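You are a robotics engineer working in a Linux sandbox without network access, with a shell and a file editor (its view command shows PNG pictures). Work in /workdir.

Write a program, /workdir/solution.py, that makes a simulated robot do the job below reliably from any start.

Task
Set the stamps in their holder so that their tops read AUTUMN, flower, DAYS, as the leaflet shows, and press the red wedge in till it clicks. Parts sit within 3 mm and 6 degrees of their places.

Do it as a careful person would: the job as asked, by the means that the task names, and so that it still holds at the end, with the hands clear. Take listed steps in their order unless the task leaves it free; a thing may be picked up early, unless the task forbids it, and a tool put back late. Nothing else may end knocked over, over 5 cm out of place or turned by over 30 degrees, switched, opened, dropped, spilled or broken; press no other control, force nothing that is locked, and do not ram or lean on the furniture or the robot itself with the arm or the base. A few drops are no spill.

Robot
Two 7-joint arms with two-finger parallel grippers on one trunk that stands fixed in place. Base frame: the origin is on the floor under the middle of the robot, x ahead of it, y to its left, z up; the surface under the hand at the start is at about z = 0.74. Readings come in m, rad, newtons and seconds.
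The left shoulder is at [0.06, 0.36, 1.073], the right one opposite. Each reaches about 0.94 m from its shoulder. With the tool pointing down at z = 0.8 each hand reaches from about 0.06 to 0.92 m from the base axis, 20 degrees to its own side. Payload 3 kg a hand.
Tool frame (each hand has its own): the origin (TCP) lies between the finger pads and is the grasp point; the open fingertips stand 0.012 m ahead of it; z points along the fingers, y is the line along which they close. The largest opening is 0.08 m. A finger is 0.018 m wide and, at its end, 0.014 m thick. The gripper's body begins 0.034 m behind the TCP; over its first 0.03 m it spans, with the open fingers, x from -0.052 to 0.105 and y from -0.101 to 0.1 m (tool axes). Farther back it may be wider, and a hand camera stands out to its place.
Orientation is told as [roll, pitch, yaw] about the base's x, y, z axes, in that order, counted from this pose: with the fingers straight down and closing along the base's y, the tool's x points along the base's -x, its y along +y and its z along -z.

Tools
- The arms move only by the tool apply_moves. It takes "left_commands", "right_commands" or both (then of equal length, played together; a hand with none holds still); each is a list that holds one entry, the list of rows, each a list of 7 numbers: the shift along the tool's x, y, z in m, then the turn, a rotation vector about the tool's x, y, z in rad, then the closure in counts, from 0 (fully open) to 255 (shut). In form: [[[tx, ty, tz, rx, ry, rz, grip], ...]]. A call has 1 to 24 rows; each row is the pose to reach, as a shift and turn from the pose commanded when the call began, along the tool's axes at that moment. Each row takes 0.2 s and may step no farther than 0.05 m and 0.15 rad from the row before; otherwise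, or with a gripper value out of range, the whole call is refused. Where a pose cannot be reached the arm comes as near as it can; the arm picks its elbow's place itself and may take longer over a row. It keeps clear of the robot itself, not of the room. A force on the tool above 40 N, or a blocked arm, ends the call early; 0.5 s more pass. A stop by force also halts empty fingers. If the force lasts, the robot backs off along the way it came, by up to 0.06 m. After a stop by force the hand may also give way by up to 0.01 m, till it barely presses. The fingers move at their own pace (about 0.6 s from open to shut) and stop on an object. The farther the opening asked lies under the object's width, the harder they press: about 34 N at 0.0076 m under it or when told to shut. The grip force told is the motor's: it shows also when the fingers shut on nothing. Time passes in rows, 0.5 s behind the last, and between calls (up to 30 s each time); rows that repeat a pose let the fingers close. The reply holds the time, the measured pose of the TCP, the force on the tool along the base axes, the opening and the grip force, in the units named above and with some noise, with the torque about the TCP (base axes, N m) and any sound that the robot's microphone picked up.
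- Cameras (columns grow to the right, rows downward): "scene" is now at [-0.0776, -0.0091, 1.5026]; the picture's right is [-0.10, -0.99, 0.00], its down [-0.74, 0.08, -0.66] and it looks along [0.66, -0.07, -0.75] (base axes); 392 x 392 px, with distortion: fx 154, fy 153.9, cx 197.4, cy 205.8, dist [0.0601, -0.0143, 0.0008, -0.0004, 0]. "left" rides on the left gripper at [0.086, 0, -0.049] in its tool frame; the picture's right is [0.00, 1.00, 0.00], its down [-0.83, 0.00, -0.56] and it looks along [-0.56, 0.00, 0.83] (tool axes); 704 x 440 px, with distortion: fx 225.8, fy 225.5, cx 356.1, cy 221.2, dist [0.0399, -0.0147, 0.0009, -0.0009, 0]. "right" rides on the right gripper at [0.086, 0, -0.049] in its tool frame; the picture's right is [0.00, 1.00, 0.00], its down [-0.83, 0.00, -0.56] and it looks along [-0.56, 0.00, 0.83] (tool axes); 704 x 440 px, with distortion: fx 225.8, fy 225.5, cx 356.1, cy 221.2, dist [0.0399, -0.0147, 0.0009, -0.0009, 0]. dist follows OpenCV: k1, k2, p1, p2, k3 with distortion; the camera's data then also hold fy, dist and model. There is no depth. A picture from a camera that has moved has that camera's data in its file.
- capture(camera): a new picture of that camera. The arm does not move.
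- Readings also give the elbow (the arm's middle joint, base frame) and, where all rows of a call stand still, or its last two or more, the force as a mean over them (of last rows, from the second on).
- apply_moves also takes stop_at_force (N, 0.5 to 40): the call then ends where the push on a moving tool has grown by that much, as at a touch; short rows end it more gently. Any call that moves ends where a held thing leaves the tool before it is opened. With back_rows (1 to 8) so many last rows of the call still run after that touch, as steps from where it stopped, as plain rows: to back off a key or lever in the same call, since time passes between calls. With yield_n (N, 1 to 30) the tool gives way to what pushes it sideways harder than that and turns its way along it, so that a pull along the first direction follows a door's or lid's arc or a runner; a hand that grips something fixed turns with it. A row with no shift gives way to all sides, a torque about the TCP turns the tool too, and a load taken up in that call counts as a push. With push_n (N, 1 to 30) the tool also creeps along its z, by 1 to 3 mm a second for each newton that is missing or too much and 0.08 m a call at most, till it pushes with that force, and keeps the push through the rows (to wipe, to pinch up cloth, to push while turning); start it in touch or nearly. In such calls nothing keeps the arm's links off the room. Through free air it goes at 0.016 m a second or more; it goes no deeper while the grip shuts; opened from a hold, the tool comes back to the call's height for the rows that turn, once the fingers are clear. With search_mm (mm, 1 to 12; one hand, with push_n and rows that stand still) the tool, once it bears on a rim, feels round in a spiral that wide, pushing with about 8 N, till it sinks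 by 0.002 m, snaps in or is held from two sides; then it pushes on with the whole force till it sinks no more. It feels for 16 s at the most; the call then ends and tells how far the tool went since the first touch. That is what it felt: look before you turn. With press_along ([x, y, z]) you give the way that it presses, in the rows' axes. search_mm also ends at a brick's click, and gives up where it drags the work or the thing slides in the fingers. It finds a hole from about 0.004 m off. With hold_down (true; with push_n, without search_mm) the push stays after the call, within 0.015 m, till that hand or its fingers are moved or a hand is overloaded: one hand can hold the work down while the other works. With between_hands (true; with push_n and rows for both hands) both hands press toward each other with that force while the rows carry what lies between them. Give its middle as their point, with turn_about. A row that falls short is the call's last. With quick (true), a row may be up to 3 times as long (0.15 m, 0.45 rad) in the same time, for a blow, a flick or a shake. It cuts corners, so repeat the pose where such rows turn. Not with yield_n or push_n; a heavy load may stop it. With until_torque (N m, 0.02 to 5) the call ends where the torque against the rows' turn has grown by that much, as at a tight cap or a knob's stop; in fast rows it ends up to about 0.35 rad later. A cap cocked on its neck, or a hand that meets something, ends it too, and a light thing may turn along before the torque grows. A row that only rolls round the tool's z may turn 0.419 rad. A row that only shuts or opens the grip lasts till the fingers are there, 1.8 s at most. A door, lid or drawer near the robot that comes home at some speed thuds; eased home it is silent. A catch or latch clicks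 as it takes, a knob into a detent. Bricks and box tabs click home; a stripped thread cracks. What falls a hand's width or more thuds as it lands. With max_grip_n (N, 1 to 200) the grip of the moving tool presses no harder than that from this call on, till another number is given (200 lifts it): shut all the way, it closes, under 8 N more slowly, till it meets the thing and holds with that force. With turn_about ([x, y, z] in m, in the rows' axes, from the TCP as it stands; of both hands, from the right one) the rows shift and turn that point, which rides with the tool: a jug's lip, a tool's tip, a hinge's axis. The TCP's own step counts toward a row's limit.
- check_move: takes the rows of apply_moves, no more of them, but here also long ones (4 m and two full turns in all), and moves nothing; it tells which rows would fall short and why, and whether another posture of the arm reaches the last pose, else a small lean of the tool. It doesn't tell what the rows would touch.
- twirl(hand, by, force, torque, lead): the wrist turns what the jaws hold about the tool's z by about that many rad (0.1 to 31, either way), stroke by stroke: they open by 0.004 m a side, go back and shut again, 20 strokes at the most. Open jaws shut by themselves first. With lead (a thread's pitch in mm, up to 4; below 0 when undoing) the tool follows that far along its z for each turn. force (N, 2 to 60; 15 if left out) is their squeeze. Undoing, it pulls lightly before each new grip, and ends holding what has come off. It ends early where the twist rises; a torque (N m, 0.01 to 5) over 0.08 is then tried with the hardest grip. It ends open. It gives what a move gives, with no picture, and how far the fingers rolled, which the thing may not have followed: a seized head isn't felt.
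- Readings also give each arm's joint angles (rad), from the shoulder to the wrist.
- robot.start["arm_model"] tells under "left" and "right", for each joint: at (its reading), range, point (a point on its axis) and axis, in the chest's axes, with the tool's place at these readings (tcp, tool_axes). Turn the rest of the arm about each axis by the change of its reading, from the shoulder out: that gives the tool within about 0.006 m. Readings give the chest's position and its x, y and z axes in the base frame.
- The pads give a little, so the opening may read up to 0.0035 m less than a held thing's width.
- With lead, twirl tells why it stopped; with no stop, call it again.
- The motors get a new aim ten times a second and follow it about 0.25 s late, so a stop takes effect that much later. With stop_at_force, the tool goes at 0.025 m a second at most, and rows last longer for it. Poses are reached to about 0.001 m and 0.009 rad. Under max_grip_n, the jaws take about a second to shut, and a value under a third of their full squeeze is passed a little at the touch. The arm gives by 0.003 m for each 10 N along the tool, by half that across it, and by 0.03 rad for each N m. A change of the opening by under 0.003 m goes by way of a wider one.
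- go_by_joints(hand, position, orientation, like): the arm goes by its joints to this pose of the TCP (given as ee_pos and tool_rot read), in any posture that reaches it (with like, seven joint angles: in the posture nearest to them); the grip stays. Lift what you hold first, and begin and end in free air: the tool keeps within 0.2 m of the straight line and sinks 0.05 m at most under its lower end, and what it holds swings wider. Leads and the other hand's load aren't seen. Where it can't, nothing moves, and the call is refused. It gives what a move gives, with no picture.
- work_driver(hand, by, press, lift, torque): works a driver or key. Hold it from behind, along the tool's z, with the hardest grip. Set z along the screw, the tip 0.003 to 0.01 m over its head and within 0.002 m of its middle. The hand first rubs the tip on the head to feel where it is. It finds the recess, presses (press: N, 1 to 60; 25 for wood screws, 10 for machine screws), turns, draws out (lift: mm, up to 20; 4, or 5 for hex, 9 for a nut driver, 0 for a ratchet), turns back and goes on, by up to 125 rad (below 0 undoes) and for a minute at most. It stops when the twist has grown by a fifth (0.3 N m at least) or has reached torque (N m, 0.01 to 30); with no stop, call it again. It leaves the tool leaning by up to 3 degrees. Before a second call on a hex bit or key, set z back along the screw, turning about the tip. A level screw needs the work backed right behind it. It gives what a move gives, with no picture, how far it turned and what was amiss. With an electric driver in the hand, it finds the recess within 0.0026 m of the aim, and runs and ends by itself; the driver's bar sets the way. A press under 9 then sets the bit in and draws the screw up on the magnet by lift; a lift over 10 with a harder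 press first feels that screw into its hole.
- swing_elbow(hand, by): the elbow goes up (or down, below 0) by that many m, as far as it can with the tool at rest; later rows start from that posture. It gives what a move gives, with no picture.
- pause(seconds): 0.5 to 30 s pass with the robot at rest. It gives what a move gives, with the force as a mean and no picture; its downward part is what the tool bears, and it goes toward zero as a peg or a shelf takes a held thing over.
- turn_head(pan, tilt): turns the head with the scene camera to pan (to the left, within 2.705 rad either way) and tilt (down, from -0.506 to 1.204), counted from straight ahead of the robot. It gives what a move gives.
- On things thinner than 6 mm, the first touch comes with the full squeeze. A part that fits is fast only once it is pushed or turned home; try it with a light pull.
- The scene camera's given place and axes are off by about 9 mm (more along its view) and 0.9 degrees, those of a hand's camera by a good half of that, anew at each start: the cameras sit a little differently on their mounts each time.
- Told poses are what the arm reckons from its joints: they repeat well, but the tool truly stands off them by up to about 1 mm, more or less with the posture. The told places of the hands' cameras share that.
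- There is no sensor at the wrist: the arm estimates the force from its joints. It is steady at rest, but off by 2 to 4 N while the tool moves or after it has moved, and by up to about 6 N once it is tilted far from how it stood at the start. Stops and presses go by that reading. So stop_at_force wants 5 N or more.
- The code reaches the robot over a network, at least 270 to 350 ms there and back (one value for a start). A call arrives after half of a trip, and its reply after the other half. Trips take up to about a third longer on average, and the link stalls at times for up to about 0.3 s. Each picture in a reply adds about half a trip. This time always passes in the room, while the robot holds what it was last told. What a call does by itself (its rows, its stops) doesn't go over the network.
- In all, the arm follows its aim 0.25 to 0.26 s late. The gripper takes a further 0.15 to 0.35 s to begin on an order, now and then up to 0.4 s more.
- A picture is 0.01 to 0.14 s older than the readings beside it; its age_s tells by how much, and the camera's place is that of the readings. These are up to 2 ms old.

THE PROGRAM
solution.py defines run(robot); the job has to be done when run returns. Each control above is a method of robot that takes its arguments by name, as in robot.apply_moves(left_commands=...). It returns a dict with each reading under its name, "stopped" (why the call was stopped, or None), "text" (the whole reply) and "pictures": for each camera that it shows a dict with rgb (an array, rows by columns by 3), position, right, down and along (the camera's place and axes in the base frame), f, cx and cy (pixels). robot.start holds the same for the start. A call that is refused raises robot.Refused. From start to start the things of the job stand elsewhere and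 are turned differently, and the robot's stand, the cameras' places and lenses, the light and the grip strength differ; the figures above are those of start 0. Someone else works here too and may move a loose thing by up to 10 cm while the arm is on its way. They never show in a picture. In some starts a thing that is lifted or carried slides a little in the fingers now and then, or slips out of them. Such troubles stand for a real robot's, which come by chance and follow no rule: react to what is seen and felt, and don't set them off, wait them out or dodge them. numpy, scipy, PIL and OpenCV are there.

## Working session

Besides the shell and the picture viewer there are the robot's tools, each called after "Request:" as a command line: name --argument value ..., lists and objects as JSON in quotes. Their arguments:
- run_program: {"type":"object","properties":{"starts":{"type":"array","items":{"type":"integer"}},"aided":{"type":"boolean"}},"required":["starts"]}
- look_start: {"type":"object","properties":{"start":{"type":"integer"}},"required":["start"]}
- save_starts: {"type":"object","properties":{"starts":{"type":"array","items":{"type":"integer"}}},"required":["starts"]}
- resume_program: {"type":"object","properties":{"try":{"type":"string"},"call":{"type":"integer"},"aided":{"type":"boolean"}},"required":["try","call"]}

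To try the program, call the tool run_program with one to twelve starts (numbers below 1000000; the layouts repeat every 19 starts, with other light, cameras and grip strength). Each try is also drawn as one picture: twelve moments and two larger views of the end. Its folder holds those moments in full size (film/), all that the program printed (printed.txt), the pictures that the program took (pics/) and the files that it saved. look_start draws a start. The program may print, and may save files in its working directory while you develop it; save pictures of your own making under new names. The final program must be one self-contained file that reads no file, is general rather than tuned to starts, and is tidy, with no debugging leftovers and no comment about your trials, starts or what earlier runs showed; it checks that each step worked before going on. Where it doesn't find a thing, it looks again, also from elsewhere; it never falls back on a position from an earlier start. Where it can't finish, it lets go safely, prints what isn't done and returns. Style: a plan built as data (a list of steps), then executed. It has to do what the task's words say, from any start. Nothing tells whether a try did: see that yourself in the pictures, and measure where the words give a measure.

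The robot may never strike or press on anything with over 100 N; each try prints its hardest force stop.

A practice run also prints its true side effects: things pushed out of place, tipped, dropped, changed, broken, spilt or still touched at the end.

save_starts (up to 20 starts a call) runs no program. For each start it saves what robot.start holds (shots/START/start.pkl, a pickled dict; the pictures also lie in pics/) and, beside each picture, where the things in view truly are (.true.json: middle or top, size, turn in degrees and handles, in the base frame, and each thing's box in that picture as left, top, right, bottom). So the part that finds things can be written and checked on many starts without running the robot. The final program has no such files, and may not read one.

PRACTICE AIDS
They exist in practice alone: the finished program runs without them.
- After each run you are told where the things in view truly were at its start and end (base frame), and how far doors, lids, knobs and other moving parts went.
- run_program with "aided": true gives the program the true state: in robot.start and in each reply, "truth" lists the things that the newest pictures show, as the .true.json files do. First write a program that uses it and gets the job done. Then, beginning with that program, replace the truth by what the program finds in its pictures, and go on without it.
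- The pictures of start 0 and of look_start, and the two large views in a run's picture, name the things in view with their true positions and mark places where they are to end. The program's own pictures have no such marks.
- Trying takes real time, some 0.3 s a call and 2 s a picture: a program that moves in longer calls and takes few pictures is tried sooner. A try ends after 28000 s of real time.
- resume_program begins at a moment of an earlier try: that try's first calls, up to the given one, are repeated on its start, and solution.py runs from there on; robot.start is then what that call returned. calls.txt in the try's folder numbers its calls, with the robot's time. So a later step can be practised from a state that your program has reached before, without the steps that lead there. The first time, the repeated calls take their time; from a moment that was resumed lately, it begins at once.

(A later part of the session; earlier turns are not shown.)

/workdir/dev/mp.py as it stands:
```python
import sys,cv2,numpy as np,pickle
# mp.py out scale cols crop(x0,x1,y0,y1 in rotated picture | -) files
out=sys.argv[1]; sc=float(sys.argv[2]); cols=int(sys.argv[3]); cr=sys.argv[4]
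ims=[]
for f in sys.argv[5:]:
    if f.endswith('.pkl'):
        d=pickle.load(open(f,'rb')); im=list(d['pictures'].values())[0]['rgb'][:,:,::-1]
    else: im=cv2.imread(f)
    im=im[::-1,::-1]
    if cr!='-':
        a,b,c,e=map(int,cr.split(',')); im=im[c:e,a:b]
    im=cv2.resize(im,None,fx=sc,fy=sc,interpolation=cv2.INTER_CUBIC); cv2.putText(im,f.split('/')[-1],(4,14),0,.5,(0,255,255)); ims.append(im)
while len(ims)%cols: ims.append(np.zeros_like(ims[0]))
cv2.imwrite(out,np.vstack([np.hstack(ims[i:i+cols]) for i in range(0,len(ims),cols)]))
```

Request:
run_program --starts '[0,7,14,3]' --aided true

```text
start 0: the program ran to its end; ended at 107 s after 51 calls; force stops 0; side effects: none; picture: runs/006_start0/film.png
truly, at the start (base frame, m): letter a stamp middle [0.78, 0.281, 0.776], turned 69.0 degrees; letter a stamp middle [0.565, 0.006, 0.776], turned 122.0 degrees; letter d stamp middle [0.468, -0.113, 0.749], turned 81.0 degrees; letter m stamp middle [0.771, 0.242, 0.776], turned 151.0 degrees; letter n stamp middle [0.826, -0.112, 0.776], turned 147.0 degrees; letter s stamp middle [0.785, -0.232, 0.776], turned -163.0 degrees; letter t stamp middle [0.612, -0.09, 0.776], turned -39.0 degrees; letter u stamp middle [0.844, -0.043, 0.776], turned 74.0 degrees; letter u stamp middle [0.785, -0.286, 0.776], turned -60.0 degrees; letter y stamp middle [0.818, -0.19, 0.776], turned 89.0 degrees; flower stamp middle [0.745, -0.389, 0.749], turned 80.0 degrees; locking wedge middle [0.663, -0.075, 0.776], turned -121.0 degrees; letter r stamp middle [0.69, -0.17, 0.776], turned -81.0 degrees; letter e stamp middle [0.635, 0.24, 0.776], turned -98.0 degrees; stamp project board middle [0.68, -0.02, 0.755], turned -90.0 degrees;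 stamp holder middle [0.755, -0.02, 0.768], turned -90.0 degrees
truly, at the end (base frame, m): letter a stamp middle [0.78, 0.281, 0.776], turned 69.0 degrees; letter a stamp middle [0.565, 0.006, 0.776], turned 122.0 degrees; letter d stamp middle [0.468, -0.113, 0.749], turned 81.0 degrees; letter m stamp middle [0.771, 0.242, 0.776], turned 151.0 degrees; letter n stamp middle [0.826, -0.112, 0.776], turned 147.0 degrees; letter t stamp middle [0.612, -0.09, 0.776], turned -39.0 degrees; letter u stamp middle [0.844, -0.043, 0.776], turned 74.0 degrees; letter u stamp middle [0.785, -0.286, 0.776], turned -60.0 degrees; flower stamp middle [0.745, -0.389, 0.749], turned 80.0 degrees; locking wedge middle [0.663, -0.075, 0.776], turned -121.0 degrees; cloth middle [0.674, 0.483, 0.746], its own corners [[0.536, 0.585, 0.743], [0.535, 0.378, 0.745], [0.825, 0.403, 0.741], [0.812, 0.541, 0.741]], 59% lying open; letter e stamp middle [0.635, 0.24, 0.776], turned -98.0 degrees

start 7: the program ran to its end; ended at 96 s after 49 calls; force stops 0; side effects: none; picture: runs/006_start7/film.png
truly, at the start (base frame, m): letter a stamp middle [0.714, 0.4, 0.776], turned 130.0 degrees; letter a stamp middle [0.473, 0.121, 0.749], turned 35.0 degrees; letter d stamp middle [0.736, 0.258, 0.776], turned 145.0 degrees; letter m stamp middle [0.797, 0.076, 0.776], turned -177.0 degrees; letter n stamp middle [0.597, 0.379, 0.776], turned 43.0 degrees; letter s stamp middle [0.684, 0.162, 0.776], turned 97.0 degrees; letter t stamp middle [0.486, -0.026, 0.758], turned -135.0 degrees; letter u stamp middle [0.567, 0.168, 0.776], turned 99.0 degrees; letter u stamp middle [0.609, 0.107, 0.776], turned 145.0 degrees; letter y stamp middle [0.653, 0.064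, 0.776], turned 61.0 degrees; flower stamp middle [0.603, 0.153, 0.776], turned -170.0 degrees; locking wedge middle [0.557, -0.292, 0.746], turned -88.0 degrees; letter e stamp middle [0.635, 0.34, 0.776], turned -98.0 degrees; letter o stamp middle [0.58, 0.23, 0.776], turned -104.0 degrees; letter r stamp middle [0.69, -0.07, 0.776], turned -81.0 degrees; cloth middle [0.674, 0.583, 0.746], its own corners [[0.536, 0.685, 0.743], [0.535, 0.478, 0.745], [0.825, 0.503, 0.741], [0.812, 0.641, 0.741]], 59% lying open
truly, at the end (base frame, m): letter a stamp middle [0.714, 0.4, 0.776], turned 130.0 degrees; letter a stamp middle [0.473, 0.121, 0.749], turned 35.0 degrees; letter d stamp middle [0.736, 0.258, 0.776], turned 145.0 degrees; letter m stamp middle [0.797, 0.076, 0.776], turned -177.0 degrees; letter n stamp middle [0.597, 0.379, 0.776], turned 43.0 degrees; letter s stamp middle [0.684, 0.162, 0.776], turned 97.0 degrees; letter t stamp middle [0.486, -0.026, 0.758], turned -135.0 degrees; letter u stamp middle [0.567, 0.168, 0.776], turned 99.0 degrees; letter u stamp middle [0.609, 0.107, 0.776], turned 145.0 degrees; letter y stamp middle [0.653, 0.064, 0.776], turned 61.0 degrees; flower stamp middle [0.603, 0.153, 0.776], turned -170.0 degrees; locking wedge middle [0.557, -0.292, 0.746], turned -88.0 degrees; letter e stamp middle [0.635, 0.34, 0.776], turned -98.0 degrees; letter o stamp middle [0.58, 0.23, 0.776], turned -104.0 degrees; cloth middle [0.674, 0.583, 0.746], its own corners [[0.536, 0.685, 0.743], [0.535, 0.478, 0.745], [0.825, 0.503, 0.741], [0.812, 0.641, 0.741]], 59% lying open

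start 14: the program ran to its end; ended at 95 s after 49 calls; force stops 0; side effects: none; picture: runs/006_start14/film.png
truly, at the start (base frame, m): letter a stamp middle [0.596, 0.468, 0.776], turned -108.0 degrees; letter a stamp middle [0.48, 0.297, 0.776], turned -128.0 degrees; letter d stamp middle [0.633, 0.212, 0.776], turned -14.0 degrees; letter m stamp middle [0.631, 0.161, 0.776], turned 67.0 degrees; letter n stamp middle [0.479, 0.009, 0.776], turned -76.0 degrees; letter s stamp middle [0.663, -0.21, 0.776], turned -13.0 degrees; letter t stamp middle [0.607, 0.026, 0.776], turned 155.0 degrees; letter u stamp middle [0.773, 0.029, 0.776], turned 57.0 degrees; letter u stamp middle [0.486, -0.144, 0.776], turned 122.0 degrees; letter y stamp middle [0.415, 0.07, 0.751], turned -114.0 degrees; flower stamp middle [0.438, 0.172, 0.749], turned 132.0 degrees; locking wedge middle [0.555, 0.119, 0.776], turned 169.0 degrees; letter o stamp middle [0.53, 0.28, 0.776], turned -104.0 degrees; letter r stamp middle [0.64, -0.02, 0.776], turned -81.0 degrees; letter e stamp middle [0.585, 0.39, 0.776], turned -98.0 degrees; stamp project board middle [0.63, 0.13, 0.755], turned -90.0 degrees
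truly, at the end (base frame, m): letter a stamp middle [0.596, 0.468, 0.776], turned -108.0 degrees; letter a stamp middle [0.48, 0.297, 0.776], turned -128.0 degrees; letter d stamp middle [0.633, 0.212, 0.776], turned -14.0 degrees; letter m stamp middle [0.631, 0.161, 0.776], turned 67.0 degrees; letter n stamp middle [0.479, 0.009, 0.776], turned -76.0 degrees; letter s stamp middle [0.663, -0.21, 0.776], turned -13.0 degrees; letter t stamp middle [0.607, 0.026, 0.776], turned 155.0 degrees; letter u stamp middle [0.773, 0.029, 0.776], turned 57.0 degrees; letter u stamp middle [0.486, -0.144, 0.776], turned 122.0 degrees; letter y stamp middle [0.415, 0.07, 0.751], turned -114.0 degrees; flower stamp middle [0.438, 0.172, 0.749], turned 132.0 degrees; locking wedge middle [0.555, 0.119, 0.776], turned 169.0 degrees; letter e stamp middle [0.585, 0.39, 0.776], turned -98.0 degrees; letter o stamp middle [0.53, 0.28, 0.776], turned -104.0 degrees; cloth middle [0.624, 0.633, 0.746], its own corners [[0.486, 0.735, 0.743], [0.485, 0.528, 0.745], [0.775, 0.553, 0.741], [0.761, 0.692, 0.741]], 59% lying open

start 3: the program ran to its end; ended at 117 s after 56 calls; force stops 0; side effects: none; picture: runs/006_start3/film.png
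truly, at the start (base frame, m): letter a stamp middle [0.574, 0.178, 0.776], turned 38.0 degrees; letter a stamp middle [0.69, -0.006, 0.776], turned -52.0 degrees; letter d stamp middle [0.854, 0.014, 0.776], turned 86.0 degrees; letter m stamp middle [0.513, 0.048, 0.751], turned -80.0 degrees; letter n stamp middle [0.669, -0.06, 0.776], turned 43.0 degrees; letter s stamp middle [0.782, -0.257, 0.776], turned -178.0 degrees; letter t stamp middle [0.61, -0.208, 0.776], turned -154.0 degrees; letter u stamp middle [0.591, -0.106, 0.776], turned 80.0 degrees; letter u stamp middle [0.751, -0.373, 0.749], turned 145.0 degrees; letter y stamp middle [0.537, -0.019, 0.758], turned 90.0 degrees; flower stamp middle [0.723, 0.045, 0.776], turned -69.0 degrees; locking wedge middle [0.766, -0.306, 0.776], turned -148.0 degrees; letter o stamp middle [0.63, 0.18, 0.776], turned -104.0 degrees; letter e stamp middle [0.685, 0.29, 0.776], turned -98.0 degrees; letter r stamp middle [0.74, -0.12, 0.776], turned -81.0 degrees; stamp project board middle [0.73, 0.03, 0.755], turned -90.0 degrees
truly, at the end (base frame, m): letter a stamp middle [0.574, 0.178, 0.776], turned 38.0 degrees; letter a stamp middle [0.69, -0.006, 0.776], turned -52.0 degrees; letter d stamp middle [0.854, 0.014, 0.776], turned 86.0 degrees; letter m stamp middle [0.513, 0.048, 0.751], turned -80.0 degrees; letter n stamp middle [0.669, -0.06, 0.776], turned 43.0 degrees; letter s stamp middle [0.782, -0.257, 0.776], turned -178.0 degrees; letter t stamp middle [0.61, -0.208, 0.776], turned -154.0 degrees; letter u stamp middle [0.591, -0.106, 0.776], turned 80.0 degrees; letter u stamp middle [0.751, -0.373, 0.749], turned 145.0 degrees; letter y stamp middle [0.537, -0.019, 0.758], turned 90.0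 degrees; flower stamp middle [0.723, 0.045, 0.776], turned -69.0 degrees; locking wedge middle [0.766, -0.306, 0.776], turned -148.0 degrees
```

```bash
cd /workdir; ls runs; for d in runs/00[6-9]*; do tail -1 $d/log.txt; grep -c reach $d/log.txt; grep reach $d/log.txt | cut -c1-300; done
```

```text
002_start1
003_start0
004_start0
005_start1
006_start0
006_start14
006_start3
006_start7
time 153.3186
0
time 139.1309
0
time 164.1668
0
time 139.1787
0
```

```bash
cd /workdir; R=runs/006_start14; ls $R | tr '\n' ' '; python3 dev/mp.py v/m1.png 0.9 3 - $R/s_left?.pkl $R/s_right?.pkl
```

```text
c10_left0.pkl c10_left1.pkl c10_left2.pkl c11_left0.pkl c11_left1.pkl c11_left2.pkl c9_left0.pkl c9_left1.pkl c9_left2.pkl calls.txt film film.png log.txt pics printed.txt s_left0.pkl s_left1.pkl s_left2.pkl s_left3.pkl s_left4.pkl s_left5.pkl s_right0.pkl s_right1.pkl s_right2.pkl s_right3.pkl s_right4.pkl s_right5.pkl solution.py 
```

View /workdir/v/m1.png

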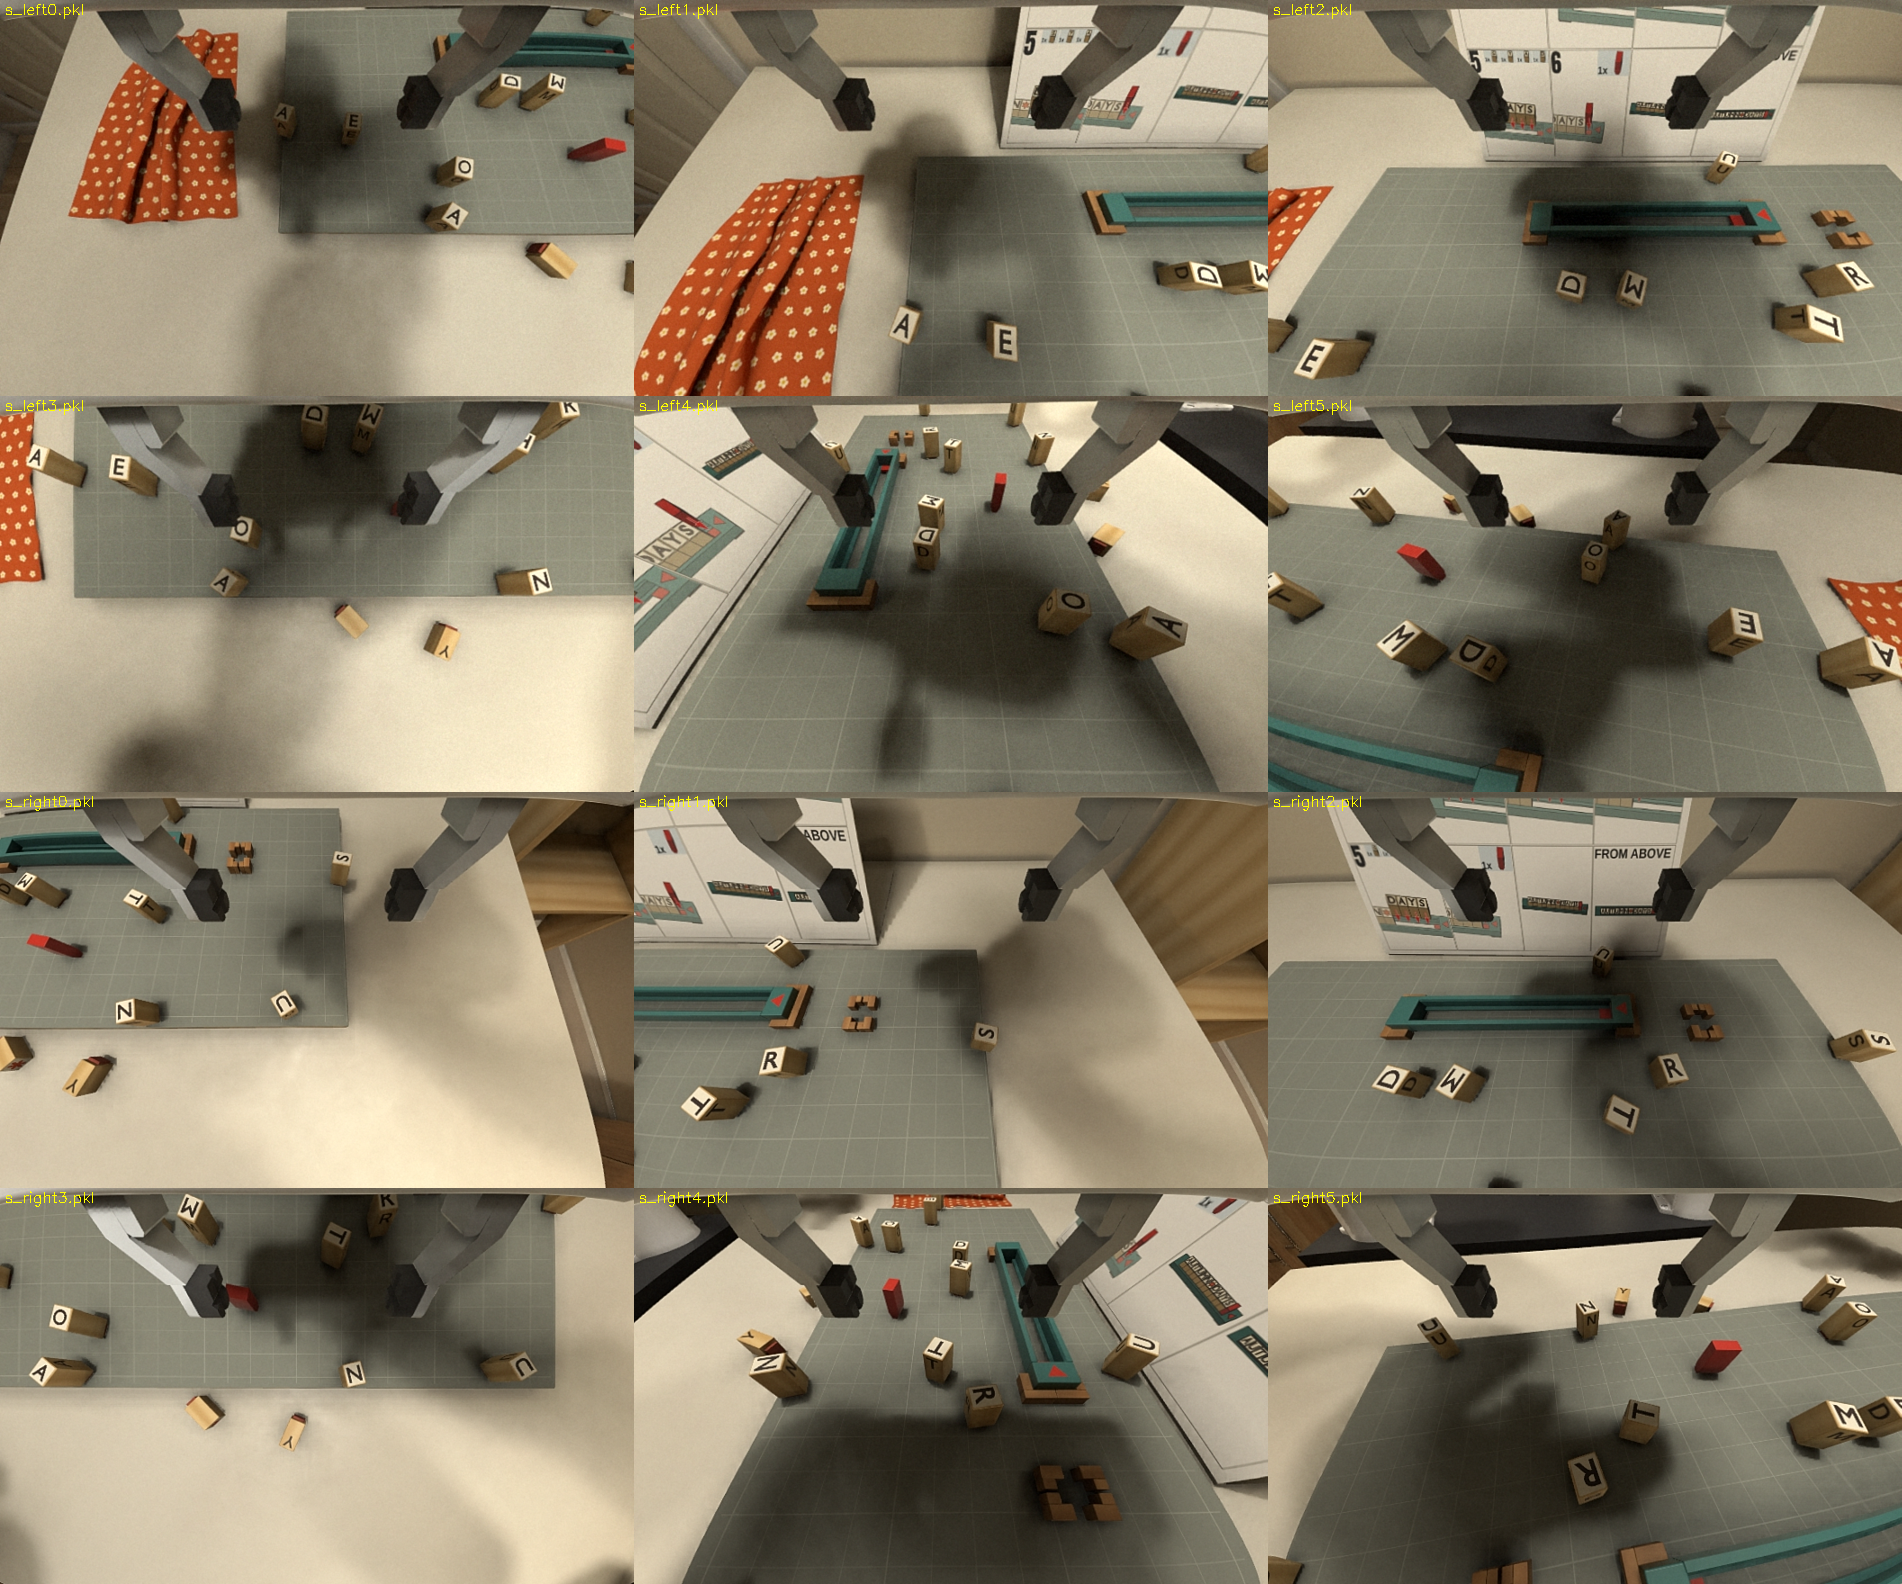

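```bash
cd /workdir; python3 dev/mp.py v/m1.png 2.4 6 290,410,170,320 runs/006_start14/c*.pkl runs/006_start7/c*.pkl runs/006_start3/c*.pkl 2>&1 | tail -1; ls runs/006_start{14,7,3}/c*.pkl | wc -l
```

```text
30
```

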